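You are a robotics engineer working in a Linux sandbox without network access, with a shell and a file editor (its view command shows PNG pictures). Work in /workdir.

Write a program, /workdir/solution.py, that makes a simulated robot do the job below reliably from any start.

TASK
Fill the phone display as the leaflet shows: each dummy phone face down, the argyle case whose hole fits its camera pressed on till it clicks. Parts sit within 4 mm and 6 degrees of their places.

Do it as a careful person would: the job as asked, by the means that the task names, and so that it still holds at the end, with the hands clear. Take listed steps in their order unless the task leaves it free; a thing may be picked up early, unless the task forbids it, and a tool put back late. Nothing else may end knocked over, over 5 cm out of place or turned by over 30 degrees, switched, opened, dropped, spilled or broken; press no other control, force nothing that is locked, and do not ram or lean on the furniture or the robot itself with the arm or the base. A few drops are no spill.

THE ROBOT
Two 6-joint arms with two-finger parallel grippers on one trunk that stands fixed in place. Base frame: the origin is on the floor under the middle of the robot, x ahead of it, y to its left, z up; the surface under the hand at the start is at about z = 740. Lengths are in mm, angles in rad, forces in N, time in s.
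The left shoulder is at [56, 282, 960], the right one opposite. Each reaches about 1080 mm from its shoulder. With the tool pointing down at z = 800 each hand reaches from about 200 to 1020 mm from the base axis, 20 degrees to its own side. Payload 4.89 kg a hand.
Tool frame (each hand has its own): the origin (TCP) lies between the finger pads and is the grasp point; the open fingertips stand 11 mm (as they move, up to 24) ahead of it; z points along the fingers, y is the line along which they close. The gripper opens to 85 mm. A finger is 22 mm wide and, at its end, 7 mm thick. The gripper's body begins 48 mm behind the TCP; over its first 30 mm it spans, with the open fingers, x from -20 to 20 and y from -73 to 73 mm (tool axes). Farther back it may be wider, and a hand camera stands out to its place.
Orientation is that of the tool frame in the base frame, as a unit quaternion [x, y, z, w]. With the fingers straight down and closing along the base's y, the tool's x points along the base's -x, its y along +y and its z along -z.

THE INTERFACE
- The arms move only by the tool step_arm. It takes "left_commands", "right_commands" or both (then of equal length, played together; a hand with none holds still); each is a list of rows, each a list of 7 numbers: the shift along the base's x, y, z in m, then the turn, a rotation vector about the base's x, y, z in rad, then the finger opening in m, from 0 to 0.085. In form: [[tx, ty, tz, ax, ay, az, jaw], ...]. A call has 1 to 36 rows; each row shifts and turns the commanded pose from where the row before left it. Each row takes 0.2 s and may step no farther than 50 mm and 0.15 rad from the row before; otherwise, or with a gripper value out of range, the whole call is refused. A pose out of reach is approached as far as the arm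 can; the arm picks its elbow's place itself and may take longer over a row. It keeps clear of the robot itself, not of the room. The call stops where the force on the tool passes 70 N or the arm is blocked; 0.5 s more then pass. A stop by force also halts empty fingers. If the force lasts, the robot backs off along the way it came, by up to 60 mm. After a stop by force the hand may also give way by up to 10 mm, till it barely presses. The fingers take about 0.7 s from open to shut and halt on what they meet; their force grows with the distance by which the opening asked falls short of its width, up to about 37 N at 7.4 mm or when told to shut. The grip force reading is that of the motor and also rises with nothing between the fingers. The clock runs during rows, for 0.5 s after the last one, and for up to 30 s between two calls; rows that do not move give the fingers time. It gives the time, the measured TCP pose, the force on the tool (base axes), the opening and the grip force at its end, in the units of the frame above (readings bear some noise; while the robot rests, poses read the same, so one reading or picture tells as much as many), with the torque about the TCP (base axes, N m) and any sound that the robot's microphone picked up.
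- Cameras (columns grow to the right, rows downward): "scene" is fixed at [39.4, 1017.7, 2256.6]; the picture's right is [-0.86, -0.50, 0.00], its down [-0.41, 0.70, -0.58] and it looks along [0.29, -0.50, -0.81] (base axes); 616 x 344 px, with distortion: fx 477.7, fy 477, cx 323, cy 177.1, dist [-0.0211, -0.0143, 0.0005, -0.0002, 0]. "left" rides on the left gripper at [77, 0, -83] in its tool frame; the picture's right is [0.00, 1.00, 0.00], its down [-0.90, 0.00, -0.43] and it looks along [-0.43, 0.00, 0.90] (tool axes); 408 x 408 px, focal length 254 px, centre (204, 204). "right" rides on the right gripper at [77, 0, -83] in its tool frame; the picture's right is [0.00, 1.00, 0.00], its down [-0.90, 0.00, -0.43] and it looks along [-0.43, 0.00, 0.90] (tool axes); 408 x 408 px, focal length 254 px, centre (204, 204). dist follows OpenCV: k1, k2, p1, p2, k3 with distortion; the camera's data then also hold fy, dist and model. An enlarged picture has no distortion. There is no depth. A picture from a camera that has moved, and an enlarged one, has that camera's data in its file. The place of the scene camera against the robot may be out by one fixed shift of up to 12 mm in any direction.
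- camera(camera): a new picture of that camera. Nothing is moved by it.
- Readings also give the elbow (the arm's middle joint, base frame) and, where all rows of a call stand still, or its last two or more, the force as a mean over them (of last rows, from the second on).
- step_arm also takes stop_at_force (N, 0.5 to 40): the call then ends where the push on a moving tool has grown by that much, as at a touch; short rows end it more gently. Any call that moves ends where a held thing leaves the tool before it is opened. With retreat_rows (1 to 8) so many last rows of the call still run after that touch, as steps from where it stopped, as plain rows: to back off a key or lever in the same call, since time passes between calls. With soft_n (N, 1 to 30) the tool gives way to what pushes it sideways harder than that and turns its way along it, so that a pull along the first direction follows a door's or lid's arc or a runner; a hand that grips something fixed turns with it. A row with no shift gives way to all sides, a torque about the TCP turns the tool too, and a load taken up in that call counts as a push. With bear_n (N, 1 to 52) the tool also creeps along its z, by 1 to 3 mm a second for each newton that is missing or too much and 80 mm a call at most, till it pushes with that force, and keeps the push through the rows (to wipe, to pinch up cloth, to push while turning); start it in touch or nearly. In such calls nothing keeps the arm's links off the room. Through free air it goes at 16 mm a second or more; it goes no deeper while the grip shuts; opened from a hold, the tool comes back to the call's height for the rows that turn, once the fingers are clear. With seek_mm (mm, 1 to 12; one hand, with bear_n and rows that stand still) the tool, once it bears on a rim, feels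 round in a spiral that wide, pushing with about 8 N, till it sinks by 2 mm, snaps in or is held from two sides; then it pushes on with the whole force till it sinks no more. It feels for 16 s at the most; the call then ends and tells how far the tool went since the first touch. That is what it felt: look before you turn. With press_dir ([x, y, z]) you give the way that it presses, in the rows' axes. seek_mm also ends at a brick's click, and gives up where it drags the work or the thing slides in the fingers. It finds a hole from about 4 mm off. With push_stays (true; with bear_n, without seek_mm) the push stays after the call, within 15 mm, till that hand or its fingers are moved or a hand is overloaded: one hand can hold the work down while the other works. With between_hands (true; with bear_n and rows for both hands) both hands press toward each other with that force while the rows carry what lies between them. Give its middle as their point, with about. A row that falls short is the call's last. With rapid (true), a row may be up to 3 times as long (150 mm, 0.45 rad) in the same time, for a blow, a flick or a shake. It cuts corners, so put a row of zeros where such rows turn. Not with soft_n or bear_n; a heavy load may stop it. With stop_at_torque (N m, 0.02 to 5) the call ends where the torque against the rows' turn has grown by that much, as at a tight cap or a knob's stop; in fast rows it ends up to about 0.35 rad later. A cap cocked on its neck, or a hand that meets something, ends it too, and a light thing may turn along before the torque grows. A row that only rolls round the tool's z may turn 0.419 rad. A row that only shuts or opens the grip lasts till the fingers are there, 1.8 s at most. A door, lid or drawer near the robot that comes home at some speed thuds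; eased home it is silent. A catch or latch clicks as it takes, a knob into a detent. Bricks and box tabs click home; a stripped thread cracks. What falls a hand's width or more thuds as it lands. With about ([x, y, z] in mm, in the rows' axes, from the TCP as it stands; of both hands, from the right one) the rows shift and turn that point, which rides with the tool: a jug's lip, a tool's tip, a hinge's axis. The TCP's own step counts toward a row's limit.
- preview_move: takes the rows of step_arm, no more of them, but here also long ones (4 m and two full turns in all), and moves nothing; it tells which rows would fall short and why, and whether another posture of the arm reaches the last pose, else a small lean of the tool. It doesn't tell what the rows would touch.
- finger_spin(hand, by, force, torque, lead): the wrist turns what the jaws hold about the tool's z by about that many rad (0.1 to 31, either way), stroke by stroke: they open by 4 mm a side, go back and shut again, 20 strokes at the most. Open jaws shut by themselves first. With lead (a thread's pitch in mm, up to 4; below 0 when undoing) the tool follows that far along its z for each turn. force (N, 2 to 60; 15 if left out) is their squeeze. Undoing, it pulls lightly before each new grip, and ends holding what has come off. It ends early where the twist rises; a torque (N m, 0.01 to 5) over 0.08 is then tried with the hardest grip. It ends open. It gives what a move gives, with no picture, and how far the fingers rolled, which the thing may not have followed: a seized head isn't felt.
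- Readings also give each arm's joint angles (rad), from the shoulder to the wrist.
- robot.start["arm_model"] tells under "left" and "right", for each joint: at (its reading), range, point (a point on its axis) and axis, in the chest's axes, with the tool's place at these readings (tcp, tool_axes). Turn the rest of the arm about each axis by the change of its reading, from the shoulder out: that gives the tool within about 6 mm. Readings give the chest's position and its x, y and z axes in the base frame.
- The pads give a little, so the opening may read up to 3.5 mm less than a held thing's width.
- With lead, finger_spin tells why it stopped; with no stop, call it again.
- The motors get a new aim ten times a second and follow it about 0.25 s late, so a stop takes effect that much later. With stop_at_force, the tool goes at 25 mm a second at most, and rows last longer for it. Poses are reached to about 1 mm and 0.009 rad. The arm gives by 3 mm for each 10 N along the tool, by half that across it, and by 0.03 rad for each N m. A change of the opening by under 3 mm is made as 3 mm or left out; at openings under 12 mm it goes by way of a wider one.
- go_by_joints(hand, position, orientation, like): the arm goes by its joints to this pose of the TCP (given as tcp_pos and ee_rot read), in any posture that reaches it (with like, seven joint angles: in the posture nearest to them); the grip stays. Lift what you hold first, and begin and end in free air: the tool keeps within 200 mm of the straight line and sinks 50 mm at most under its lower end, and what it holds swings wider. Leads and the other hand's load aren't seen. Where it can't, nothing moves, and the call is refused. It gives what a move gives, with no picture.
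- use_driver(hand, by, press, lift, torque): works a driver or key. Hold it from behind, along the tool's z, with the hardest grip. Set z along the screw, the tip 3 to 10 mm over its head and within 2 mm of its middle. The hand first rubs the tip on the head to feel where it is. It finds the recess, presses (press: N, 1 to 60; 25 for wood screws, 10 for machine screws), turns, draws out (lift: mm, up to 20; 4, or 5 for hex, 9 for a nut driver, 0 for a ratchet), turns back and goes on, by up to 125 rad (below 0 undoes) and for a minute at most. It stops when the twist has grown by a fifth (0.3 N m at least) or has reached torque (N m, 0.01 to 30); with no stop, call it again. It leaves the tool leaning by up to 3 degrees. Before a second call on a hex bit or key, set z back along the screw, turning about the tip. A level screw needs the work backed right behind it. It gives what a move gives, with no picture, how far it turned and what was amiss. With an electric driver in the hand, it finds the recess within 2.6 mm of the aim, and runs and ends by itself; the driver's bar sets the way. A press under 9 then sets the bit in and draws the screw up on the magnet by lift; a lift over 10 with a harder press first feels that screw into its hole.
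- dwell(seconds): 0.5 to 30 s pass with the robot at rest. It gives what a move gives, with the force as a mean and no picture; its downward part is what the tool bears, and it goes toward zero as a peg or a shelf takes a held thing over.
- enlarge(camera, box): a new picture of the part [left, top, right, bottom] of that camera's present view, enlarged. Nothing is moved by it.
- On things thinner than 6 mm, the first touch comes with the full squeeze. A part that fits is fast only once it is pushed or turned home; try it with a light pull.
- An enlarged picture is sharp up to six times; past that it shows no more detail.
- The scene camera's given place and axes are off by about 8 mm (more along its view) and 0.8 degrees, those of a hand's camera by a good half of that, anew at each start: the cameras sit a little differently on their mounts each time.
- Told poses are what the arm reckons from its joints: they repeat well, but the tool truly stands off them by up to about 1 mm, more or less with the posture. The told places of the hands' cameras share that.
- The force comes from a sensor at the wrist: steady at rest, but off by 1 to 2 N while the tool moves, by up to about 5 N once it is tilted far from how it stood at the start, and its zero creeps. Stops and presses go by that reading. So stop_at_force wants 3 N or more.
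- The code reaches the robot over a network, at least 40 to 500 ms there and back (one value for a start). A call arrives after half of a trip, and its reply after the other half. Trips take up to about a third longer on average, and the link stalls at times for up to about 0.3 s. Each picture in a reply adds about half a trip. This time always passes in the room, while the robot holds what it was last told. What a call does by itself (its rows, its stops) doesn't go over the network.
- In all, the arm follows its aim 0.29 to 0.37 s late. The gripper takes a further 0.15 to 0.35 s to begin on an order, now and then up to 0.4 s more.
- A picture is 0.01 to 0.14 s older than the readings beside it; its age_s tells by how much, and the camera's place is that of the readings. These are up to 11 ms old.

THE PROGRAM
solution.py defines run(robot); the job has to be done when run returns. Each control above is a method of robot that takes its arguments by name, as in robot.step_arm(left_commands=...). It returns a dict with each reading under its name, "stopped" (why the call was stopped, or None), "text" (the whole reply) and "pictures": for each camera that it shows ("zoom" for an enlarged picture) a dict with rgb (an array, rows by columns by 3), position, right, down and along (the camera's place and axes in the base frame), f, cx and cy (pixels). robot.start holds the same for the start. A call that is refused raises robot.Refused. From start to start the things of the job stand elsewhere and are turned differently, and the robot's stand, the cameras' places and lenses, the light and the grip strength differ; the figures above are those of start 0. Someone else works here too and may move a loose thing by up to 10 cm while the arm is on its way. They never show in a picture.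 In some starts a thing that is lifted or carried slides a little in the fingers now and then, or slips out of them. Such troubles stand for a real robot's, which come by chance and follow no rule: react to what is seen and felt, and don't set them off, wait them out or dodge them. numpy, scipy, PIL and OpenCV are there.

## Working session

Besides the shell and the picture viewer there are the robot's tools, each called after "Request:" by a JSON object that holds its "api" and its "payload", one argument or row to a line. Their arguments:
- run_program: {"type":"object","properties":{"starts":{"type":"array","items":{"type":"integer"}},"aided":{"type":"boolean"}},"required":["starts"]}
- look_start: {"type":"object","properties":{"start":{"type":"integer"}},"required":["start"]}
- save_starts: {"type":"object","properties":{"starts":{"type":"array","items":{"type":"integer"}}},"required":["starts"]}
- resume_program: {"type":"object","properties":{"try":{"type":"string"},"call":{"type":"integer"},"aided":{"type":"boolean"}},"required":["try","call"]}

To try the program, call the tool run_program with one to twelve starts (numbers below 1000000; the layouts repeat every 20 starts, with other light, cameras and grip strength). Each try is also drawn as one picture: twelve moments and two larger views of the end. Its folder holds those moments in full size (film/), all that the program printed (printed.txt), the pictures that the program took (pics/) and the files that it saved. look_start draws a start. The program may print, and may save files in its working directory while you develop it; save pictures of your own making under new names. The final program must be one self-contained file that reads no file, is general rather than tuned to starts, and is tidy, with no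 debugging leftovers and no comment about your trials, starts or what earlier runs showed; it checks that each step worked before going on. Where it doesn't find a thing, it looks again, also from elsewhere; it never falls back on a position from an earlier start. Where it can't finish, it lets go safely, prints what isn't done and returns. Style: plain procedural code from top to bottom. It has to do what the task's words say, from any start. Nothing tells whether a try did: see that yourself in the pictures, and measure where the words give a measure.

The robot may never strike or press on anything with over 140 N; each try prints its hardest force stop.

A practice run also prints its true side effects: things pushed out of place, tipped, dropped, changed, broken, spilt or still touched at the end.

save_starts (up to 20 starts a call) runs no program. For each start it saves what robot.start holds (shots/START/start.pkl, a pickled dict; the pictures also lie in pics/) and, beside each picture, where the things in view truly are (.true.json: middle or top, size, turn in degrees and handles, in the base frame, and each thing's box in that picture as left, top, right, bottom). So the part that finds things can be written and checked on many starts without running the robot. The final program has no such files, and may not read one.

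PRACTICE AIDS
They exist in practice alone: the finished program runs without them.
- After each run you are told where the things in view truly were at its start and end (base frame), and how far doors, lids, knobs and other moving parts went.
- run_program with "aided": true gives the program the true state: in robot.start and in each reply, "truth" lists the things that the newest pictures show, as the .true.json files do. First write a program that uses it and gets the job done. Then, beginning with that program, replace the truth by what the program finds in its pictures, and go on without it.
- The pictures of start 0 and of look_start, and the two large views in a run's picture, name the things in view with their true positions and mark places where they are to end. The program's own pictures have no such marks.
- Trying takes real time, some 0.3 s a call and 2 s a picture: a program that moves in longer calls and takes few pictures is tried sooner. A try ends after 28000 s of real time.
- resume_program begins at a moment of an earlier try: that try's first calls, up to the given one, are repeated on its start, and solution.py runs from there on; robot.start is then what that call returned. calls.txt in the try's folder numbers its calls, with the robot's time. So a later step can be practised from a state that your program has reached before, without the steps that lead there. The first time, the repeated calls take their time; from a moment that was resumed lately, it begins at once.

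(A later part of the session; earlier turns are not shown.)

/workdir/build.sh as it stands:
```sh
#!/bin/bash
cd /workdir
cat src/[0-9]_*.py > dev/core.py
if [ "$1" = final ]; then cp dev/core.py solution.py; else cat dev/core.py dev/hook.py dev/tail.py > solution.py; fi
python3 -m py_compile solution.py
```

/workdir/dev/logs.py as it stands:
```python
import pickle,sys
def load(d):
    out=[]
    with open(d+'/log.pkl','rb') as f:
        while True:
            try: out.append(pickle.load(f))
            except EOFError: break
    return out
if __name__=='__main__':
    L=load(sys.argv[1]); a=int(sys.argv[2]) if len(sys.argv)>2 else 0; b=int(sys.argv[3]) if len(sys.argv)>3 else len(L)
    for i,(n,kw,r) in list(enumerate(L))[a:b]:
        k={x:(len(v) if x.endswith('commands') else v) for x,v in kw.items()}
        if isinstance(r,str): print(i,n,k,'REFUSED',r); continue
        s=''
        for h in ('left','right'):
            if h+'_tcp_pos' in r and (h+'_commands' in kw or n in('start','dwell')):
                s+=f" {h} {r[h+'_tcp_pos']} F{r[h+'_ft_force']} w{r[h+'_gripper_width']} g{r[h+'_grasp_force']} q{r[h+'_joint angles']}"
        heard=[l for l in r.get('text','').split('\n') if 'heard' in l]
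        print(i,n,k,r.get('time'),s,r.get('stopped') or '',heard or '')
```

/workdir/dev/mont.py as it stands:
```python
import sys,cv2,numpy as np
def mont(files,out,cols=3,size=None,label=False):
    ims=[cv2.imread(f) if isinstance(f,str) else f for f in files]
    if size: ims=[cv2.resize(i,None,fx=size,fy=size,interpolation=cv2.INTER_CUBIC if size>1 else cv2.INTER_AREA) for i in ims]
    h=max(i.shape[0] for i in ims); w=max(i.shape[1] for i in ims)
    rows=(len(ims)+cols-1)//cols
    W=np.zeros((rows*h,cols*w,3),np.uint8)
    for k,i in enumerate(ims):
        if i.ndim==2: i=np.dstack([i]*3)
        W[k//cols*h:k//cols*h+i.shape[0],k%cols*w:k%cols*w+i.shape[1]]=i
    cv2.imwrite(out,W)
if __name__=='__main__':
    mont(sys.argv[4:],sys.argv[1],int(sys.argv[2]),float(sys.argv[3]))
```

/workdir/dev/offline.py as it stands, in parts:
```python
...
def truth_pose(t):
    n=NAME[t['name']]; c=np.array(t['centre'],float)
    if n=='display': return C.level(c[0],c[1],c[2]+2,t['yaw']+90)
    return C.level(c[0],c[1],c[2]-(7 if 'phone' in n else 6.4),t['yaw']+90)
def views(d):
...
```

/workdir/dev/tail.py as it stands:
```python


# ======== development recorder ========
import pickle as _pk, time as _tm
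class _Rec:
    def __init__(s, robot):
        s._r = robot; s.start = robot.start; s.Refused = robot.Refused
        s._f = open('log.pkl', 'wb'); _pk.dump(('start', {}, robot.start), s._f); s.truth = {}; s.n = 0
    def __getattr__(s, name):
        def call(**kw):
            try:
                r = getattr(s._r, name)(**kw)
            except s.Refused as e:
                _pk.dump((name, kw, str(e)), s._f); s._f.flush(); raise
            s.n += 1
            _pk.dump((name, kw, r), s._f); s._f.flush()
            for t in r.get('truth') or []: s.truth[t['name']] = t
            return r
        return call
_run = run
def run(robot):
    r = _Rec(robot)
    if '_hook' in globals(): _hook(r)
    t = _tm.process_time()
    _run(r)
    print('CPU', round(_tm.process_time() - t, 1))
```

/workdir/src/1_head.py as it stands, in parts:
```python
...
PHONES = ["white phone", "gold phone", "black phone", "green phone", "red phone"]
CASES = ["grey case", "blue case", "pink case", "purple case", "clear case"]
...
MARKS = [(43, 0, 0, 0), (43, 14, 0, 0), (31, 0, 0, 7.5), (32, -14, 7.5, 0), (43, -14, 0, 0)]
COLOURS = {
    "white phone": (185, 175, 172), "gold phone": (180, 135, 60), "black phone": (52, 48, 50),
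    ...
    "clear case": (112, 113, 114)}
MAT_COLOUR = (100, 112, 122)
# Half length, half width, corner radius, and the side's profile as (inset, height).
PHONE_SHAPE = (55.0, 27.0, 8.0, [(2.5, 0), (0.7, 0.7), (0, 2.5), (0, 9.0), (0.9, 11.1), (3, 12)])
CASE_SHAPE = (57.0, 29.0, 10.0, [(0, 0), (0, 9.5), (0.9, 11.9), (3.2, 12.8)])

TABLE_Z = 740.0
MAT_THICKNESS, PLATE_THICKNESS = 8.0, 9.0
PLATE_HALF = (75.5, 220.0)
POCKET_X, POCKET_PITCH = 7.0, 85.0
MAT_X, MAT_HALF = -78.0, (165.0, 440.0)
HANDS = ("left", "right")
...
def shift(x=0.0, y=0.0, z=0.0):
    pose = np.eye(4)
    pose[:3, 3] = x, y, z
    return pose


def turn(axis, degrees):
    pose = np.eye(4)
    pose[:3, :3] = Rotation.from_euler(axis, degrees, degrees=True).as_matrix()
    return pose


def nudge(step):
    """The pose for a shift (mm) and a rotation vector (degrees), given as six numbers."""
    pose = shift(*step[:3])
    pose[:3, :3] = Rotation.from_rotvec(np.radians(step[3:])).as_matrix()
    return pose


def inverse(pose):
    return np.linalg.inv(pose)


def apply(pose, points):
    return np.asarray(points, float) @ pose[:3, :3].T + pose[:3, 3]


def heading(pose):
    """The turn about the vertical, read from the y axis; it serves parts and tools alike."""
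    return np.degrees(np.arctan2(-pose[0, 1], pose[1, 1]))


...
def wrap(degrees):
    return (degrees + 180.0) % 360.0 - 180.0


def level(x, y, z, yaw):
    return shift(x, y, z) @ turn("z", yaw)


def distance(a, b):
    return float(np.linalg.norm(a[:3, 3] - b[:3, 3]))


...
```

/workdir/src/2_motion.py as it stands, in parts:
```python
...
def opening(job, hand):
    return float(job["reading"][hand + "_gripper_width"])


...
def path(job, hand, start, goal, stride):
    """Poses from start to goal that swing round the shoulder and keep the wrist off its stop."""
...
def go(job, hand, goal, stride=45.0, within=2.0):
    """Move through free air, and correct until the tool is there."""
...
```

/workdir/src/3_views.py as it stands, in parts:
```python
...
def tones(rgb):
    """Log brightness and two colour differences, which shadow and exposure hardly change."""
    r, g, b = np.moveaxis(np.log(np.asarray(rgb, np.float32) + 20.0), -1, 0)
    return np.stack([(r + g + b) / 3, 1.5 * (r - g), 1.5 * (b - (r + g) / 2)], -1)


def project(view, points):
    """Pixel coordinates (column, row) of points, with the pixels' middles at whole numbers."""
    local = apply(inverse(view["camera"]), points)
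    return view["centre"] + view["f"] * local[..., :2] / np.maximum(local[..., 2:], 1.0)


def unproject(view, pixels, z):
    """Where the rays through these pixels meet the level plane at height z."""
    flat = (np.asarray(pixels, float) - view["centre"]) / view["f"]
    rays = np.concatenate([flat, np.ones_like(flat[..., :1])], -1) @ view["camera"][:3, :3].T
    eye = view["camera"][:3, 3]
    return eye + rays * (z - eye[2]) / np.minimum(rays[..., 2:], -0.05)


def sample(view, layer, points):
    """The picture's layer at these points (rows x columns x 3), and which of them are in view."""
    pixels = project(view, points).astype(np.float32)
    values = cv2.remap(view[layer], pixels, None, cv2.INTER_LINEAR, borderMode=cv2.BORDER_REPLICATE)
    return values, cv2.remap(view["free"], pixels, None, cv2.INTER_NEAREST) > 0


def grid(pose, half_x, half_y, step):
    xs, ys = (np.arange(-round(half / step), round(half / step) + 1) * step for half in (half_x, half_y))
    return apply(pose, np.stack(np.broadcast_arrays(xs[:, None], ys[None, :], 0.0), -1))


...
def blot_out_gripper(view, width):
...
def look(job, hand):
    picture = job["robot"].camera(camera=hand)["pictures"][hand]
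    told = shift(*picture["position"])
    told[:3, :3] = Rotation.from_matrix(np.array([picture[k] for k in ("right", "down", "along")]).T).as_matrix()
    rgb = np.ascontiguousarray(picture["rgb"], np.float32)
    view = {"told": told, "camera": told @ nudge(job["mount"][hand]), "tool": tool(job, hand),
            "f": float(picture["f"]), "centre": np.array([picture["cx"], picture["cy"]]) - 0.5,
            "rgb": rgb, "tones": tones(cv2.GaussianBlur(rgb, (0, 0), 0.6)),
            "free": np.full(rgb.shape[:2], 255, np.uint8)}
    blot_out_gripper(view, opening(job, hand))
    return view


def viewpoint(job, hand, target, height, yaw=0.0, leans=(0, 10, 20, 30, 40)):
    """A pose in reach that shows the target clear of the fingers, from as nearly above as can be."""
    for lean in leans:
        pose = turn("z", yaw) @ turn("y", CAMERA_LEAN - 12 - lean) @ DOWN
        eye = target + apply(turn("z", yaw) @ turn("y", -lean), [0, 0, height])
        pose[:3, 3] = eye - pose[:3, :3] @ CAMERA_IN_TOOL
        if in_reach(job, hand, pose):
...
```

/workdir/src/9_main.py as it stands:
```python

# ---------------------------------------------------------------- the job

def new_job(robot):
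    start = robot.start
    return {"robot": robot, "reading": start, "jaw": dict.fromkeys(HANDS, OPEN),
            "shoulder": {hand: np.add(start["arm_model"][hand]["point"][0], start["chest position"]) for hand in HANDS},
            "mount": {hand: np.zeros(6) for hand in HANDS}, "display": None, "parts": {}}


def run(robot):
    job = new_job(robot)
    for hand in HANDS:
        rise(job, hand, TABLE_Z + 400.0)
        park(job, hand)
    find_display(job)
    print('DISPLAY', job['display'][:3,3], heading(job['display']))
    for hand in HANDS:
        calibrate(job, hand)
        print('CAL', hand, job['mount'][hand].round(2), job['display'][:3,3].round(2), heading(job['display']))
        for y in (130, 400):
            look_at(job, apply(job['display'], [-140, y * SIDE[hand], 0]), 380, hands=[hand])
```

```bash
cd /workdir; python3 - <<'E'
import re
s=open('src/1_head.py').read()
a=s.index('COLOURS = {'); b=s.index('MAT_COLOUR')
s=s[:a]+'''# Colours as tones (see below), relative to the mat.
TONES = {
    "white phone": (0.37, 0.16, -0.17), "gold phone": (-0.04, 0.39, -0.89), "black phone": (-0.7, 0.15, -0.1),
    "green phone": (-0.33, -0.57, -0.21), "red phone": (-0.45, 1.42, -0.83), "grey case": (-0.73, 0.16, -0.07),
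    "blue case": (-1.21, -0.23, 1.49), "pink case": (-0.1, 1.11, -0.29), "purple case": (-0.37, 0.4, 0.44),
    "clear case": (-0.03, 0.08, -0.08)}
'''+s[b:]
s=s.replace('''TABLE_Z = 740.0
MAT_THICKNESS, PLATE_THICKNESS = 8.0, 9.0
''','''TABLE_Z = 740.0
MAT_THICKNESS, PLATE_THICKNESS = 8.0, 9.0
''')
open('src/1_head.py','w').write(s)
s=open('src/3_views.py').read()
s=s.replace('''    blot_out_gripper(view, opening(job, hand))
    return view
''','''    blot_out_gripper(view, opening(job, hand))
    if job["display"] is not None:
        spots = grid(shift(MAT_X, 0, -PLATE_THICKNESS), MAT_HALF[0] - 15, MAT_HALF[1] - 15, 8.0)
        values, seen = sample(view, "tones", apply(job["display"], spots))
        seen &= (abs(spots[..., :2]) > np.add(PLATE_HALF, 15)).any(-1)
        if seen.sum() > 40:
            job["mat tone"][hand] = np.median(values[seen], 0)
    view["tones"] -= job["mat tone"][hand]
    return view
''')
open('src/3_views.py','w').write(s)
s=open('src/9_main.py').read()
s=s.replace('''"display": None, "parts": {}}''','''"mat tone": dict.fromkeys(HANDS, tones(MAT_COLOUR)),
            "display": None, "parts": {}}''')
open('src/9_main.py','w').write(s)
E
cat > src/5_parts.py <<'E'

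# ---------------------------------------------------------------- seeing the parts

def shape(name):
    return PHONE_SHAPE if name in PHONES else CASE_SHAPE


def place_of(name):
    return (PHONES + CASES).index(name) % 5


def rounded(half_x, half_y, radius, spacing):
    """Points round a rectangle with rounded corners, and their outward normals."""
    cores, angles = [], []
    for quarter, signs in enumerate([(1, 1), (-1, 1), (-1, -1), (1, -1)]):
        corner = np.multiply(signs, (half_x, half_y))
        side = corner * ((-2, 0) if quarter % 2 == 0 else (0, -2))
        count = round(np.linalg.norm(side) / spacing)
        cores += [corner] * 3 + [corner + side * (k + 0.5) / count for k in range(count)]
        angles += [90 * quarter + a for a in [15, 45, 75] + [90] * count]
    normals = np.stack([np.cos(np.radians(angles)), np.sin(np.radians(angles)), np.zeros(len(angles))], 1)
    return np.c_[cores, np.zeros(len(cores))] + radius * normals, normals


def mark(name, margin=0.0):
    """The rim of a phone's camera or a case's hole, grown by a margin."""
    x, y, half_x, half_y = MARKS[place_of(name)]
    radius = (4.0 if half_x or half_y else 5.5) + (1.5 if name in CASES else 0.0)
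    points, normals = rounded(half_x, half_y, radius + margin, 4.0)
    return points + [x, y, 13.5 if name in PHONES else 12.5], normals


def silhouette(view, name, pose):
    """The points of the part, in its own frame, that make its outline in this view, and their normals."""
    length, width, radius, profile = shape(name)
    points, normals = rounded(length - radius, width - radius, radius, 4.5)
    rings = np.array([points - inset * normals + [0, 0, height] for inset, height in profile])
    rays = rings - apply(inverse(pose), view["camera"][:3, 3])
    outermost = np.argmax((rays * normals).sum(-1) / np.maximum(-rays[..., 2], 1.0), 0)
    return rings[outermost, np.arange(len(points))], normals


def find_edges(view, pose, points, normals, reach):
    """Look across the outline at each point for the nearest strong edge, up to reach mm away.

    Gives the outline's normals in the picture, and the edges' offsets (mm) and strengths (0 to 1).
    """
    pixels = project(view, apply(pose, points))
    along = project(view, apply(pose, points + np.cross([0, 0, 1], normals))) - pixels
    outward = project(view, apply(pose, points + normals)) - pixels
    along /= np.linalg.norm(along, axis=1, keepdims=True)
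    outward -= along * (outward * along).sum(1, keepdims=True)
    scale = np.linalg.norm(outward, axis=1)
    outward /= scale[:, None]
    half = int(2 * reach * np.median(scale)) + 2
    steps = np.arange(-half - 2, half + 3) / 2
    lines = (pixels[:, None] + steps[:, None] * outward[:, None]).astype(np.float32)
    profiles = sum(cv2.remap(view["tones"], lines + np.float32(k * along[:, None]), None, cv2.INTER_LINEAR)
                   for k in (-2, -1, 0, 1, 2)) / 5
    seen = cv2.remap(view["free"], lines, None, cv2.INTER_NEAREST).all(1)
    change = np.linalg.norm(profiles[:, 4:] - profiles[:, :-4], axis=-1)
    before, middle, after = change[:, :-2], change[:, 1:-1], change[:, 2:]
    offsets = steps[3:-3] + 0.25 * (before - after) / np.minimum(before - 2 * middle + after, -1e-6)
    offsets /= scale[:, None]
    strengths = middle / (middle + 0.15) * (middle > before) * (middle >= after)
    best = (np.arange(len(points)), np.argmax(strengths / (1 + (offsets / reach) ** 2), 1))
    strengths = strengths[best] * seen
    return outward / scale[:, None], np.where(strengths > 0, offsets[best], 0.0), strengths, seen


def fit(views, name, start, spread, reaches=(4.0, 2.5, 1.5, 1.0)):
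    """Move the part's outline onto the edges in these views; spread tells how far each way it may go."""
    step, stiffness = np.zeros(6), np.diag(1.0 / np.square(spread))
    for reach in reaches:
        pose = start @ nudge(step)
        slopes, offsets, weights = [], [], []
        for view in views:
            points, normals = silhouette(view, name, pose)
            outward, offset, strength, _ = find_edges(view, pose, points, normals, reach)
            moved = np.array([project(view, apply(start @ nudge(step + d), points)) for d in 0.1 * np.eye(6)])
            slopes.append(((moved - project(view, apply(pose, points))) * outward).sum(-1).T / 0.1)
            offsets.append(offset)
            weights.append(strength * np.square(1 / np.linalg.norm(outward, axis=1)))
        slopes, offsets, weights = np.vstack(slopes), np.concatenate(offsets), np.concatenate(weights)
        change = np.zeros(6)
        for tolerance in (reach, reach / 2, reach / 3, reach / 3):
            weighted = slopes.T * weights / (1 + ((slopes @ change - offsets) / tolerance) ** 2)
            change = np.linalg.solve(weighted @ slopes + stiffness, weighted @ offsets - stiffness @ step)
        step += change
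    return start @ nudge(step)


def support(view, name, pose):
    """How clearly the weakest of the part's four sides shows where it should be (0 to 1)."""
    points, normals = silhouette(view, name, pose)
    _, offsets, strengths, seen = find_edges(view, pose, points, normals, 1.2)
    strengths = strengths / (1 + (offsets / 1.2) ** 4)
    sides = [seen & (normals @ way > 0.7) for way in ([1, 0, 0], [-1, 0, 0], [0, 1, 0], [0, -1, 0])]
    sides = [strengths[side].mean() for side in sides if side.sum() >= 3]
    return min(sides) if len(sides) >= 3 else 0.0


def colour_miss(view, name, pose):
    """How far the colour within the outline is from this part's; about 1 is the limit of likeness."""
    values, seen = sample(view, "tones", grid(pose @ shift(z=12.0), 45, 20, 3.0))
    if seen.mean() < 0.3:
        return np.inf
    wanted = np.array(TONES[name])
    allowed = np.r_[0.3 + 0.35 * abs(wanted[0]), [0.05 + 0.3 * np.linalg.norm(wanted[1:])] * 2]
    return float(np.linalg.norm((np.median(values[seen], 0) - wanted) / allowed))


def mark_contrast(view, name, pose):
    """How much the camera or hole stands out at the place where this pose has it. Glints are left out."""
    zones = []
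    for margins in ((-3.5, -2.7, -2.0), (-1.0, -0.5), (2.0, 2.7, 3.5)):
        values, seen = sample(view, "tones", apply(pose, [mark(name, margin)[0] for margin in margins]))
        if name in CASES:
            seen &= values[..., 0] < 0.2
        if seen.mean() < 0.3:
            return 0.0
        zones.append(np.median(values[seen], 0) * (0.5, 1, 1))
    return float(np.linalg.norm(zones[0] - zones[2]) + np.linalg.norm(zones[1] - zones[2]))


def orient(views, name, pose):
    """Turn the pose so that x points to the camera end; give it with the lead of that end over the other."""
    turned = pose @ turn("z", 180)
    lead = sum(mark_contrast(view, name, pose) - mark_contrast(view, name, turned) for view in views)
    return (pose, lead) if lead >= 0 else (turned, -lead)


def rectangles(view):
    """Level poses of everything in the view that has about the outline of a part."""
    step, z = 2.0, TABLE_Z + MAT_THICKNESS
    middle = unproject(view, view["centre"] - [0, 40], z)
    half = 0.95 * np.linalg.norm(middle - view["camera"][:3, 3])
    found = []
    for yaw in range(0, 180, 5):
        points = grid(level(*middle[:2], z + 9.0, yaw), half, half, step)
        image, seen = sample(view, "tones", points)
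        score = cv2.blur(np.float32(seen), (29, 57)) > 0.9
        for axis, offset, length in ((0, 28, 15), (1, 14, 39)):
            change = np.roll(image, 1, axis) - np.roll(image, -1, axis)
            kernel = (lambda n: (n, 1)) if axis == 0 else (lambda n: (1, n))
            change = np.linalg.norm(cv2.blur(change, kernel(7)), axis=-1)
            change = cv2.dilate(change / (change + 0.15), np.ones(kernel(3)))
            change = np.exp(cv2.blur(np.log(change + 0.02), kernel(length)))
            score = score * np.roll(change, offset, axis) * np.roll(change, -offset, axis)
        score = cv2.GaussianBlur(score, (0, 0), 1.0) ** 0.25
        for row, column in np.argwhere((score > 0.25) & (score == cv2.dilate(score, np.ones((9, 9))))):
            found.append((score[row, column], level(*points[row, column, :2], z, yaw)))
    kept = []
    for score, pose in sorted(found, key=lambda item: -item[0]):
        if all(distance(pose, other) > 20.0 for _, other in kept):
            kept.append((score, pose))
    return kept
E
./build.sh; cat > /tmp/t1.py <<'E'
import sys,time; sys.path.insert(0,'/workdir/dev')
from offline import *
for d in sorted(glob.glob('runs/01[01]_start*')):
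    if d.endswith('start5'): continue
    job,V,T=views(d)
    for v in (V[7],V[8],V[-2],V[-1]):
        t0=time.time(); R=C.rectangles(v); o=[]; f=[]
        for s,p in R:
            n=min(T,key=lambda n:C.distance(truth_pose(T[n]),p)); e=C.distance(truth_pose(T[n]),p)
            loc=C.apply(C.inverse(job['display']),p[:3,3])
            if e<15 and n!='display': o.append(f"{n[:5]}:{s:.2f}/{e:.0f}")
            elif loc[0]<-100: f.append(f"{s:.2f}")
        print(d[-7:],round(time.time()-t0,1),' '.join(o),'| false',len(f),f[:4])
E
python3 /tmp/t1.py
```

```text
_start1 1.9 red p:0.88/1 pink :0.81/2 black:0.80/0 green:0.79/1 white:0.78/1 clear:0.56/3 | false 142 ['0.66', '0.60', '0.59', '0.56']
_start1 1.5 red p:0.89/1 green:0.78/1 gold :0.72/4 white:0.56/1 | false 116 ['0.58', '0.58', '0.56', '0.56']
_start1 1.7 pink :0.83/1 black:0.78/1 white:0.77/1 grey :0.76/3 purpl:0.75/1 clear:0.63/1 | false 134 ['0.59', '0.53', '0.52', '0.52']
_start1 1.6 blue :0.92/1 purpl:0.77/4 grey :0.77/3 clear:0.51/2 | false 105 ['0.58', '0.55', '0.54', '0.52']
_start3 1.5 red p:0.89/1 pink :0.82/3 green:0.78/1 black:0.77/1 white:0.77/1 clear:0.51/2 | false 125 ['0.61', '0.60', '0.57', '0.56']
_start3 1.1 red p:0.90/2 green:0.76/1 gold :0.74/1 white:0.50/1 | false 90 ['0.62', '0.56', '0.55', '0.54']
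_start3 1.8 pink :0.84/1 black:0.79/1 grey :0.78/2 purpl:0.76/2 clear:0.63/1 white:0.33/11 | false 91 ['0.61', '0.56', '0.55', '0.53']
_start3 1.0 blue :0.92/4 grey :0.79/1 purpl:0.77/2 | false 79 ['0.55', '0.52', '0.48', '0.48']
_start0 1.6 red p:0.89/1 pink :0.81/1 green:0.80/1 white:0.77/1 black:0.76/1 | false 106 ['0.61', '0.60', '0.56', '0.56']
_start0 1.1 red p:0.90/2 green:0.78/2 gold :0.73/3 | false 74 ['0.62', '0.57', '0.56', '0.55']
_start0 1.4 pink :0.81/2 black:0.76/1 grey :0.74/2 purpl:0.72/2 white:0.58/2 clear:0.57/2 | false 123 ['0.56', '0.55', '0.52', '0.51']
_start0 1.1 blue :0.91/3 grey :0.74/1 purpl:0.73/3 clear:0.31/12 | false 108 ['0.52', '0.48', '0.48', '0.46']
start10 1.4 red p:0.89/1 pink :0.81/1 green:0.79/2 black:0.78/1 white:0.77/1 clear:0.49/3 | false 127 ['0.62', '0.59', '0.56', '0.55']
start10 1.1 red p:0.90/1 green:0.77/1 gold :0.75/1 white:0.46/1 | false 93 ['0.62', '0.57', '0.54', '0.53']
start10 1.6 pink :0.83/2 black:0.79/1 grey :0.75/5 purpl:0.74/2 white:0.71/1 clear:0.62/3 | false 136 ['0.58', '0.58', '0.53', '0.53']
start10 1.1 blue :0.90/3 purpl:0.76/4 grey :0.75/4 clear:0.43/1 | false 107 ['0.51', '0.50', '0.49', '0.47']
start11 1.5 red p:0.89/1 pink :0.82/1 green:0.79/1 black:0.78/1 white:0.78/0 clear:0.56/1 | false 120 ['0.62', '0.62', '0.58', '0.57']
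start11 1.1 red p:0.90/2 green:0.77/2 white:0.72/3 gold :0.71/4 | false 100 ['0.64', '0.57', '0.55', '0.54']
start11 1.6 pink :0.84/1 black:0.81/1 grey :0.79/3 white:0.78/1 purpl:0.76/1 clear:0.67/1 | false 135 ['0.61', '0.56', '0.56', '0.53']
start11 1.2 blue :0.92/2 grey :0.78/2 purpl:0.77/1 clear:0.38/11 | false 112 ['0.57', '0.54', '0.50', '0.50']
start12 1.8 red p:0.90/0 pink :0.81/2 black:0.80/0 green:0.79/1 white:0.79/0 clear:0.53/3 | false 139 ['0.63', '0.61', '0.56', '0.55']
start12 1.3 red p:0.90/1 green:0.79/1 gold :0.78/1 white:0.50/2 | false 112 ['0.67', '0.63', '0.58', '0.56']
start12 1.7 pink :0.82/1 black:0.79/1 white:0.77/1 grey :0.75/3 purpl:0.75/1 clear:0.63/1 | false 127 ['0.60', '0.60', '0.56', '0.52']
start12 1.3 blue :0.92/4 purpl:0.78/2 grey :0.75/4 clear:0.44/2 | false 106 ['0.53', '0.49', '0.47', '0.46']
_start2 2.5 red p:0.88/1 pink :0.80/2 white:0.76/1 green:0.76/3 black:0.75/2 clear:0.47/2 | false 142 ['0.61', '0.61', '0.58', '0.58']
_start2 1.6 red p:0.89/2 green:0.76/1 gold :0.73/2 white:0.58/1 | false 109 ['0.63', '0.56', '0.56', '0.55']
_start2 1.8 pink :0.83/1 black:0.80/1 grey :0.76/3 white:0.76/1 purpl:0.74/1 clear:0.63/3 | false 129 ['0.58', '0.54', '0.52', '0.51']
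_start2 1.1 blue :0.92/4 purpl:0.76/3 grey :0.74/1 clear:0.35/9 | false 96 ['0.55', '0.50', '0.50', '0.48']
_start4 1.9 red p:0.89/1 pink :0.81/3 green:0.77/2 black:0.77/1 white:0.77/1 gold :0.59/5 clear:0.50/1 | false 128 ['0.61', '0.61', '0.56', '0.56']
_start4 1.7 red p:0.90/2 gold :0.78/1 green:0.76/2 white:0.55/1 | false 87 ['0.63', '0.57', '0.55', '0.53']
_start4 2.8 pink :0.83/1 black:0.78/1 white:0.76/1 grey :0.76/5 purpl:0.74/2 clear:0.62/2 | false 123 ['0.60', '0.56', '0.54', '0.51']
_start4 1.9 blue :0.92/3 grey :0.76/3 purpl:0.76/1 clear:0.49/3 | false 112 ['0.56', '0.54', '0.52', '0.51']
_start6 2.7 red p:0.90/0 pink :0.82/1 black:0.79/0 green:0.79/0 white:0.78/1 clear:0.42/3 | false 133 ['0.63', '0.62', '0.58', '0.57']
_start6 1.7 red p:0.90/1 green:0.78/0 gold :0.72/1 white:0.56/1 | false 109 ['0.63', '0.58', '0.55', '0.54']
_start6 1.4 pink :0.81/2 black:0.76/1 grey :0.76/4 white:0.75/1 purpl:0.74/2 clear:0.55/1 | false 126 ['0.59', '0.52', '0.52', '0.51']
_start6 1.1 blue :0.92/2 purpl:0.76/6 grey :0.76/4 clear:0.49/2 | false 99 ['0.61', '0.53', '0.52', '0.50']
_start7 1.8 red p:0.89/1 pink :0.82/1 green:0.78/1 black:0.77/1 white:0.76/0 clear:0.36/8 | false 121 ['0.60', '0.59', '0.59', '0.56']
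_start7 1.3 red p:0.90/1 green:0.77/1 gold :0.74/2 | false 89 ['0.61', '0.56', '0.55', '0.55']
_start7 1.6 pink :0.81/1 black:0.77/1 grey :0.73/3 purpl:0.72/2 clear:0.54/1 white:0.34/11 | false 125 ['0.56', '0.54', '0.52', '0.51']
_start7 1.3 blue :0.89/2 purpl:0.73/4 grey :0.72/3 | false 108 ['0.56', '0.55', '0.51', '0.51']
_start8 1.5 red p:0.89/2 pink :0.80/1 green:0.77/2 black:0.77/1 white:0.76/1 clear:0.47/1 | false 124 ['0.62', '0.58', '0.56', '0.55']
_start8 1.3 red p:0.90/1 green:0.76/1 gold :0.68/5 | false 96 ['0.61', '0.54', '0.54', '0.54']
_start8 2.5 pink :0.83/1 black:0.81/1 white:0.77/2 grey :0.77/4 purpl:0.75/1 clear:0.67/1 | false 150 ['0.60', '0.56', '0.56', '0.55']
_start8 2.0 blue :0.92/2 grey :0.78/1 purpl:0.77/2 clear:0.39/4 | false 136 ['0.63', '0.56', '0.55', '0.54']
```

```bash
cd /workdir; python3 - <<'E'
s=open('src/5_parts.py').read()
a=s.index('        for row, column in np.argwhere((score > 0.25)')
s=s[:a]+'''        for row, column in np.argwhere((score > 0.35) & (score == cv2.dilate(score, np.ones((9, 9))))):
            found.append((score[row, column], *points[row, column, :2], yaw))
    found, poses = np.reshape(sorted(found, reverse=True), (-1, 4)), []
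    while len(found):
        poses.append(level(*found[0, 1:3], z, found[0, 3]))
        found = found[np.linalg.norm(found[:, 1:3] - found[0, 1:3], axis=1) > 20.0]
    return poses
'''
open('src/5_parts.py','w').write(s)
E
./build.sh; cat > /tmp/t2.py <<'E'
import sys,time; sys.path.insert(0,'/workdir/dev')
from offline import *
S={}
for d in sorted(glob.glob('runs/01[01]_start*')):
    if d.endswith('start5'): continue
    job,V,T=views(d)
    for v in (V[7],V[8],V[-2],V[-1]):
        t0=time.time(); R=C.rectangles(v); t1=time.time()
        for p0 in R:
            for n in C.PHONES+C.CASES:
                if C.colour_miss(v,n,p0)>1.3: continue
                p=C.fit([v],n,p0,(5,5,2,2,2,5)); s=C.support(v,n,p); cm=C.colour_miss(v,n,p)
                p,lead=C.orient([v],n,p); mc=C.mark_contrast(v,n,p)
                tp=truth_pose(T[n]) if n in T else C.shift(); e=p[:3,3]-tp[:3,3]; ok=np.linalg.norm(e)<10
                loc=C.apply(C.inverse(job['display']),p[:3,3])
                if ok: S.setdefault(n,[]).append((s,cm,lead*(1 if abs(C.wrap(C.heading(p)-C.heading(tp)))<90 else -1),mc,*e,C.wrap(2*(C.heading(p)-C.heading(tp)))/2))
                elif s>0.15 and cm<1: S.setdefault('x'+n,[]).append((s,cm,lead,mc,*loc,0))
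print(t1-t0,time.time()-t1)
np.set_printoptions(precision=2,suppress=True,linewidth=200)
for n,a in sorted(S.items()):
    a=np.array(a); print(n,len(a)); 
    if n[0]=='x': print(a[np.argsort(-a[:,0])][:6])
    else: print('  med',np.median(a,0),'\n  min',a.min(0),'\n  max',a.max(0))
print(np.array(S['clear case'])); print(np.array(S['grey case'])[:,:4].T)
E
python3 /tmp/t2.py
```

```text
0.9440562725067139 1.315229892730713
black phone 22
  med [ 0.72  0.29  0.49  0.51  0.38  0.15 -0.54 -0.12] 
  min [ 0.67  0.15  0.3   0.33 -0.77 -0.88 -0.93 -0.54] 
  max [0.78 0.64 0.64 0.66 1.54 0.77 0.05 0.38]
blue case 11
  med [ 0.    0.16  2.6   2.82  1.23  0.43  1.78 -0.26] 
  min [ 0.    0.07  1.09  1.16 -0.7  -1.87 -0.41 -0.99] 
  max [0.24 0.35 3.28 3.33 3.82 3.15 3.17 1.06]
clear case 27
  med [ 0.19  0.17  0.17  0.18  0.17 -0.18  0.44 -0.26] 
  min [ 0.    0.04  0.05  0.06 -2.09 -1.12 -0.15 -7.57] 
  max [0.56 0.29 0.46 0.49 2.83 6.12 0.88 3.32]
gold phone 12
  med [ 0.48  0.16  1.37  1.41  0.34 -0.13  0.17  0.13] 
  min [ 0.01  0.04  1.06  1.22 -0.93 -1.58 -0.34 -1.93] 
  max [0.64 0.35 1.66 1.78 0.89 0.81 2.84 0.82]
green phone 22
  med [ 0.69  0.28  0.87  0.93  0.35  0.13 -0.26 -0.27] 
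  min [ 0.65  0.12  0.79  0.88 -1.   -0.63 -1.02 -0.57] 
  max [0.74 0.49 0.96 1.05 1.35 0.66 0.64 0.34]
grey case 22
  med [ 0.49  0.12  0.27  0.28 -0.98 -0.04  0.17 -0.06] 
  min [ 0.27  0.06  0.16  0.19 -4.27 -1.36 -0.29 -0.91] 
  max [0.77 0.28 0.37 0.38 1.87 0.88 0.82 0.57]
pink case 22
  med [ 0.73  0.05  1.33  1.34  0.13 -0.01  0.81 -0.08] 
  min [ 0.6   0.01  1.14  1.17 -1.89 -1.33  0.14 -0.97] 
  max [0.79 0.27 1.47 1.47 2.09 0.95 1.09 0.54]
purple case 22
  med [ 0.61  0.1   0.82  0.83 -0.88 -0.3   0.3  -0.29] 
  min [ 0.16  0.02  0.65  0.67 -3.05 -1.36 -0.39 -1.42] 
  max [0.71 0.21 0.91 0.92 2.23 1.02 0.81 0.43]
red phone 22
  med [ 0.81  0.41  1.77  1.86  0.2  -0.14 -0.83 -0.17] 
  min [ 0.77  0.12  1.6   1.66 -1.46 -1.44 -1.48 -0.71] 
  max [0.85 0.61 2.01 2.08 1.97 0.94 0.02 0.27]
white phone 28
  med [ 0.56  0.14  1.03  1.04  0.09 -0.06 -0.04  0.03] 
  min [ 0.16  0.02  0.7   0.71 -2.   -2.1  -1.04 -0.77] 
  max [0.76 0.55 1.29 1.3  2.3  0.99 0.67 3.65]
xblack phone 38
[[   0.43    0.41    0.01    0.02 -134.44   45.78   -9.54    0.  ]
 [   0.42    0.26    0.01    0.03 -172.4  -214.51   -9.91    0.  ]
 [   0.41    0.27    0.      0.02 -208.78 -221.06  -10.01    0.  ]
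 [   0.4     0.26    0.02    0.04 -170.23 -215.96   -9.57    0.  ]
 [   0.37    0.31    0.01    0.04 -172.03 -221.23   -9.19    0.  ]
 [   0.36    0.25    0.01    0.02 -172.71 -220.5    -9.74    0.  ]]
xblue case 2
[[   0.16    0.46    0.08    0.15 -229.51 -456.9   -10.52    0.  ]
 [   0.16    0.31    0.04    0.09 -232.26 -395.89   -9.68    0.  ]]
xclear case 7
[[   0.18    0.86    0.01    0.01  -78.15 -159.85   -9.74    0.  ]
 [   0.17    0.91    0.02    0.02  -79.32  160.17   -9.87    0.  ]
 [   0.17    0.95    0.01    0.02 -214.73  220.89   -9.57    0.  ]
 [   0.16    0.81    0.      0.    -76.98  161.96  -10.6     0.  ]
 [   0.16    0.79    0.01    0.01  -78.28  161.16   -9.77    0.  ]
 [   0.15    0.79    0.01    0.01  -76.86  161.58  -10.62    0.  ]]
xgold phone 26
[[   0.34    0.7     0.05    0.09   57.77  495.49  -10.58    0.  ]
 [   0.3     0.63    0.06    0.09   58.13  494.61   -9.82    0.  ]
 [   0.28    0.67    0.01    0.09   54.03  493.16   -9.57    0.  ]
 [   0.23    0.97    0.01    0.03 -247.04  308.42  -10.08    0.  ]
 [   0.2     0.54    0.06    0.1   148.1  -254.9   -10.57    0.  ]
 [   0.18    0.8     0.03    0.07 -260.22   64.15  -10.31    0.  ]]
xgreen phone 3
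[[   0.22    0.86    0.02    0.04 -168.94  326.85  -10.13    0.  ]
 [   0.22    0.52    0.31    0.35 -202.47  306.66   -9.9     0.  ]
 [   0.19    0.57    0.28    0.33 -204.34  306.09  -10.23    0.  ]]
xgrey case 23
[[   0.48    0.7     0.08    0.14 -171.66   42.21   -9.6     0.  ]
 [   0.35    0.78    0.01    0.02 -131.99   41.54   -9.17    0.  ]
 [   0.33    0.78    0.02    0.03 -133.04   41.98   -9.38    0.  ]
 [   0.3     0.8     0.01    0.02 -132.2    40.76   -9.49    0.  ]
 [   0.28    0.69    0.      0.01 -132.99   42.01  -10.1     0.  ]
 [   0.27    0.6     0.02    0.02 -133.15   41.91   -9.99    0.  ]]
xpink case 6
[[   0.24    0.95    0.05    0.06 -133.26  216.64   -9.5     0.  ]
 [   0.21    0.22    0.      0.02 -131.36  -48.41   -8.9     0.  ]
 [   0.2     0.97    0.03    0.05 -135.35  214.1    -9.29    0.  ]
 [   0.17    0.25    0.57    0.59 -170.56  -67.43  -10.06    0.  ]
 [   0.16    0.4     0.5     0.53 -172.04  -71.04  -10.2     0.  ]
 [   0.16    0.25    0.01    0.01 -132.91  -47.64  -10.18    0.  ]]
xpurple case 6
[[   0.19    0.18    0.09    0.1  -168.91 -280.79   -9.39    0.  ]
 [   0.19    0.38    0.04    0.05 -168.41 -280.97   -9.46    0.  ]
 [   0.17    0.25    0.02    0.02 -168.77 -284.14  -10.3     0.  ]
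 [   0.17    0.09    0.04    0.05 -169.13 -284.12  -10.05    0.  ]
 [   0.15    0.17    0.02    0.02 -168.62 -284.11   -9.77    0.  ]
 [   0.15    0.83    0.09    0.1  -181.06 -331.89   -9.76    0.  ]]
xred phone 6
[[   0.32    0.78    0.03    0.05 -130.94  217.12  -10.32    0.  ]
 [   0.21    0.46    0.      0.06 -233.71  229.19  -10.52    0.  ]
 [   0.21    0.81    0.05    0.07 -130.14  219.16  -10.82    0.  ]
 [   0.18    0.85    0.09    0.1  -135.26  219.2    -9.87    0.  ]
 [   0.17    0.86    0.08    0.13 -157.07  244.48   -9.57    0.  ]
 [   0.17    0.73    0.      0.03 -191.38  257.1   -10.36    0.  ]]
xwhite phone 51
[[   0.25    0.93    0.1     0.11  144.52  156.78   -9.28    0.  ]
 [   0.25    0.23    0.      0.01 -134.97  133.97   -9.81    0.  ]
 [   0.25    0.34    0.02    0.02 -134.3   133.04   -9.93    0.  ]
 [   0.24    0.07    0.01    0.01 -134.3   133.5    -9.31    0.  ]
 [   0.24    0.36    0.      0.01 -134.53  133.23   -9.21    0.  ]
 [   0.23    0.37    0.      0.01 -128.84  135.57  -10.07    0.  ]]
[[ 0.19  0.25  0.16  0.17 -1.86 -0.87  0.61 -1.12]
 [ 0.32  0.07  0.16  0.16 -0.44 -0.05  0.42 -0.26]
 [ 0.12  0.13  0.16  0.16  0.53  1.57  0.44 -1.79]
 [ 0.    0.18  0.11  0.11  1.02  0.01  0.12 -0.68]
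 [ 0.5   0.05  0.17  0.18  0.49  0.41  0.25 -0.37]
 [ 0.09  0.1   0.15  0.16 -0.49 -0.18  0.54  0.3 ]
 [ 0.23  0.22  0.19  0.2  -0.9  -0.12  0.67 -0.44]
 [ 0.43  0.2   0.2   0.21 -1.17 -0.31  0.5  -0.08]
 [ 0.15  0.29  0.18  0.19  0.03  0.75  0.7  -0.37]
 [ 0.19  0.24  0.17  0.18  0.7  -0.22  0.33 -0.57]
 [ 0.51  0.09  0.17  0.18  0.17 -1.12  0.31 -0.04]
 [ 0.18  0.18  0.18  0.19  2.1   1.33  0.11  1.4 ]
 [ 0.36  0.07  0.18  0.19 -0.57 -0.6   0.5  -0.22]
 [ 0.28  0.09  0.05  0.06  0.9   1.85  0.75  3.32]
 [ 0.19  0.24  0.1   0.12 -2.09 -0.74  0.36  3.08]
 [ 0.24  0.19  0.19  0.2  -1.83 -0.36 -0.15 -0.18]
 [ 0.14  0.16  0.16  0.16 -1.92 -0.13  0.52 -0.84]
 [ 0.4   0.14  0.16  0.17 -0.92  0.07  0.41 -0.43]
 [ 0.15  0.06  0.14  0.15  0.99  2.56  0.06 -3.6 ]
 [ 0.02  0.16  0.46  0.49  2.83  0.29  0.46 -0.4 ]
 [ 0.17  0.04  0.41  0.42  1.27 -0.3   0.46 -0.12]
 [ 0.02  0.17  0.41  0.41  2.41 -0.3   0.33 -0.16]
 [ 0.11  0.21  0.15  0.18  1.77  6.12  0.38 -7.57]
 [ 0.13  0.2   0.15  0.16  0.18 -0.86  0.44  0.74]
 [ 0.22  0.23  0.17  0.17 -0.56 -0.43  0.88 -0.9 ]
 [ 0.56  0.19  0.18  0.19  0.17 -0.62  0.25 -0.25]
 [ 0.22  0.15  0.15  0.17  1.75 -0.51  0.66  0.49]]
[[0.41 0.3  0.65 0.64 0.6  0.64 0.49 0.4  0.44 0.49 0.39 0.59 0.5  0.59 0.42 0.67 0.46 0.27 0.46 0.46 0.67 0.77]
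 [0.14 0.06 0.12 0.12 0.18 0.07 0.16 0.21 0.09 0.17 0.06 0.08 0.28 0.21 0.06 0.1  0.11 0.06 0.16 0.22 0.14 0.09]
 [0.33 0.27 0.37 0.27 0.32 0.23 0.29 0.23 0.35 0.23 0.24 0.24 0.3  0.25 0.32 0.24 0.32 0.23 0.29 0.16 0.35 0.25]
 [0.34 0.28 0.38 0.28 0.33 0.24 0.3  0.24 0.37 0.24 0.26 0.25 0.32 0.27 0.34 0.27 0.33 0.24 0.31 0.19 0.37 0.27]]
```

```bash
cd /workdir; python3 - <<'E'
s=open('src/5_parts.py').read()
s=s.replace('''    profiles = sum(cv2.remap(view["tones"], lines + np.float32(k * along[:, None]), None, cv2.INTER_LINEAR)
                   for k in (-2, -1, 0, 1, 2)) / 5
''','''    profiles = sum(cv2.remap(view["smooth"], lines + np.float32(k * along[:, None]), None, cv2.INTER_LINEAR)
                   for k in (-2, -1, 0, 1, 2)) / 5
    profiles = profiles / (profiles.mean(1, keepdims=True) + 20.0) @ TONE_AXES
''')
open('src/5_parts.py','w').write(s)
s=open('src/3_views.py').read()
a=s.index('    r, g, b = np.moveaxis'); b=s.index('def project')
s=s[:a]+'''    return np.log(np.asarray(rgb, np.float32) + 20.0) @ TONE_AXES


'''+s[b:]
s=s.replace('''    rgb = np.ascontiguousarray(picture["rgb"], np.float32)
''','''    rgb = np.ascontiguousarray(picture["rgb"], np.float32)
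    smooth = cv2.GaussianBlur(rgb, (0, 0), 0.6)
''').replace('''"rgb": rgb, "tones": tones(cv2.GaussianBlur(rgb, (0, 0), 0.6)),
            "free"''','''"rgb": rgb, "smooth": smooth, "tones": tones(smooth), "free"''')
open('src/3_views.py','w').write(s)
s=open('src/1_head.py').read()
s=s.replace('MAT_COLOUR =','TONE_AXES = np.float32([[1 / 3, 1.5, -0.75], [1 / 3, -1.5, -0.75], [1 / 3, 0, 1.5]])\nMAT_COLOUR =')
open('src/1_head.py','w').write(s)
E
./build.sh; cat >> dev/offline.py <<'E'
import cv2
def overlay(v,n,p,k=4,pad=14,mask=False,crop=True):
    pts,nr=C.silhouette(v,n,p); px=C.project(v,C.apply(p,pts))
    im=np.clip(v['rgb'],0,255).astype(np.uint8)[...,::-1].copy()
    if mask: im[cv2.Canny(v['free'],50,100)>0]=(0,255,255)
    x0,y0=np.clip(px.min(0)-pad,0,400).astype(int); x1,y1=np.clip(px.max(0)+pad,8,408).astype(int)
    if not crop: x0=y0=0;x1=y1=408
    im=cv2.resize(im[y0:y1,x0:x1],None,fx=k,fy=k,interpolation=cv2.INTER_CUBIC)
    out,off,st,seen=C.find_edges(v,p,pts,nr,2.0)
    f=lambda q:tuple(((q-[x0,y0]+.5)*k-.5).round().astype(int))
    for q,o,d,s,se in zip(px,out,off,st,seen):
        cv2.circle(im,f(q),1,(0,255,0) if se else (128,128,128),-1)
        if s>0.05 and abs(d)>.4: cv2.circle(im,f(q+o/(o@o)*d),1,(0,0,255),-1)
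    for q in C.project(v,C.apply(p,C.mark(n)[0])): cv2.circle(im,f(q),1,(255,255,0),-1)
    return im
E
python3 /tmp/t2.py | head -42; python3 - <<'E'
import sys,time; sys.path.insert(0,'/workdir/dev')
from offline import *
from mont import mont
I=[]
for d in ['runs/011_start2','runs/011_start7']:
    job,V,T=views(d)
    for v,ns in ((V[-1],['blue case','grey case','clear case','purple case']),(V[-2],['clear case','grey case','white phone']),(V[8],['gold phone'])):
        for n in ns:
            p=C.fit([v],n,truth_pose(T[n]),(5,5,2,2,2,5)); I.append(overlay(v,n,p))
mont(I,'/tmp/m.png',6)
E
```

```text
1.0604183673858643 1.6443202495574951
black phone 22
  med [ 0.72  0.29  0.49  0.51  0.32  0.04  0.02 -0.08] 
  min [ 0.34  0.15  0.3   0.32 -0.82 -0.84 -0.46 -0.48] 
  max [0.78 0.64 0.64 0.66 1.53 0.54 0.43 0.48]
blue case 11
  med [0.4  0.16 2.64 2.93 0.35 0.23 0.64 0.08] 
  min [ 0.01  0.08  1.71  1.75 -0.73 -0.35 -0.34 -1.04] 
  max [0.66 0.35 3.29 3.38 2.47 1.66 2.6  1.09]
clear case 27
  med [ 0.2   0.17  0.17  0.18  0.15 -0.15  0.43 -0.24] 
  min [ 0.    0.04  0.04  0.05 -2.05 -1.17 -0.13 -7.63] 
  max [0.55 0.29 0.45 0.48 2.87 6.19 0.9  3.81]
gold phone 12
  med [ 0.33  0.16  1.31  1.36  0.39  0.09  0.36 -0.04] 
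  min [ 0.    0.04  1.09  1.19 -0.97 -2.45 -0.89 -4.59] 
  max [0.65 0.37 1.68 1.8  1.31 0.79 2.9  0.76]
green phone 22
  med [ 0.69  0.28  0.88  0.94  0.37  0.12  0.25 -0.22] 
  min [ 0.51  0.11  0.79  0.88 -1.01 -0.87 -0.51 -0.6 ] 
  max [0.73 0.48 0.98 1.05 1.3  0.58 0.91 0.42]
grey case 22
  med [ 0.46  0.12  0.28  0.28 -1.66 -0.16  0.5  -0.06] 
  min [ 0.25  0.06  0.16  0.19 -4.28 -1.51  0.07 -1.  ] 
  max [0.76 0.28 0.37 0.38 1.78 0.69 1.23 0.66]
pink case 22
  med [ 0.72  0.05  1.33  1.33  0.07  0.14  0.66 -0.07] 
  min [ 0.52  0.01  1.13  1.16 -1.64 -1.36 -0.17 -1.04] 
  max [0.78 0.27 1.47 1.47 2.17 1.1  1.27 0.66]
purple case 22
  med [ 0.51  0.1   0.82  0.83 -0.96 -0.28  0.58 -0.26] 
  min [ 0.26  0.03  0.52  0.54 -3.67 -1.11 -0.16 -1.05] 
  max [0.7  0.21 0.92 0.92 2.4  0.97 1.32 0.31]
red phone 22
  med [ 0.81  0.41  1.78  1.85  0.14 -0.01 -0.49 -0.13] 
  min [ 0.74  0.12  1.61  1.67 -1.57 -1.25 -0.87 -0.66] 
  max [0.84 0.61 2.03 2.08 1.91 0.98 0.21 0.25]
white phone 28
  med [ 0.56  0.14  1.02  1.02  0.05  0.06 -0.28 -0.02] 
  min [ 0.09  0.02  0.04  0.05 -2.11 -2.3  -1.37 -0.9 ] 
  max [0.75 0.55 1.3  1.31 2.33 1.35 0.33 5.7 ]
xblack phone 40
```

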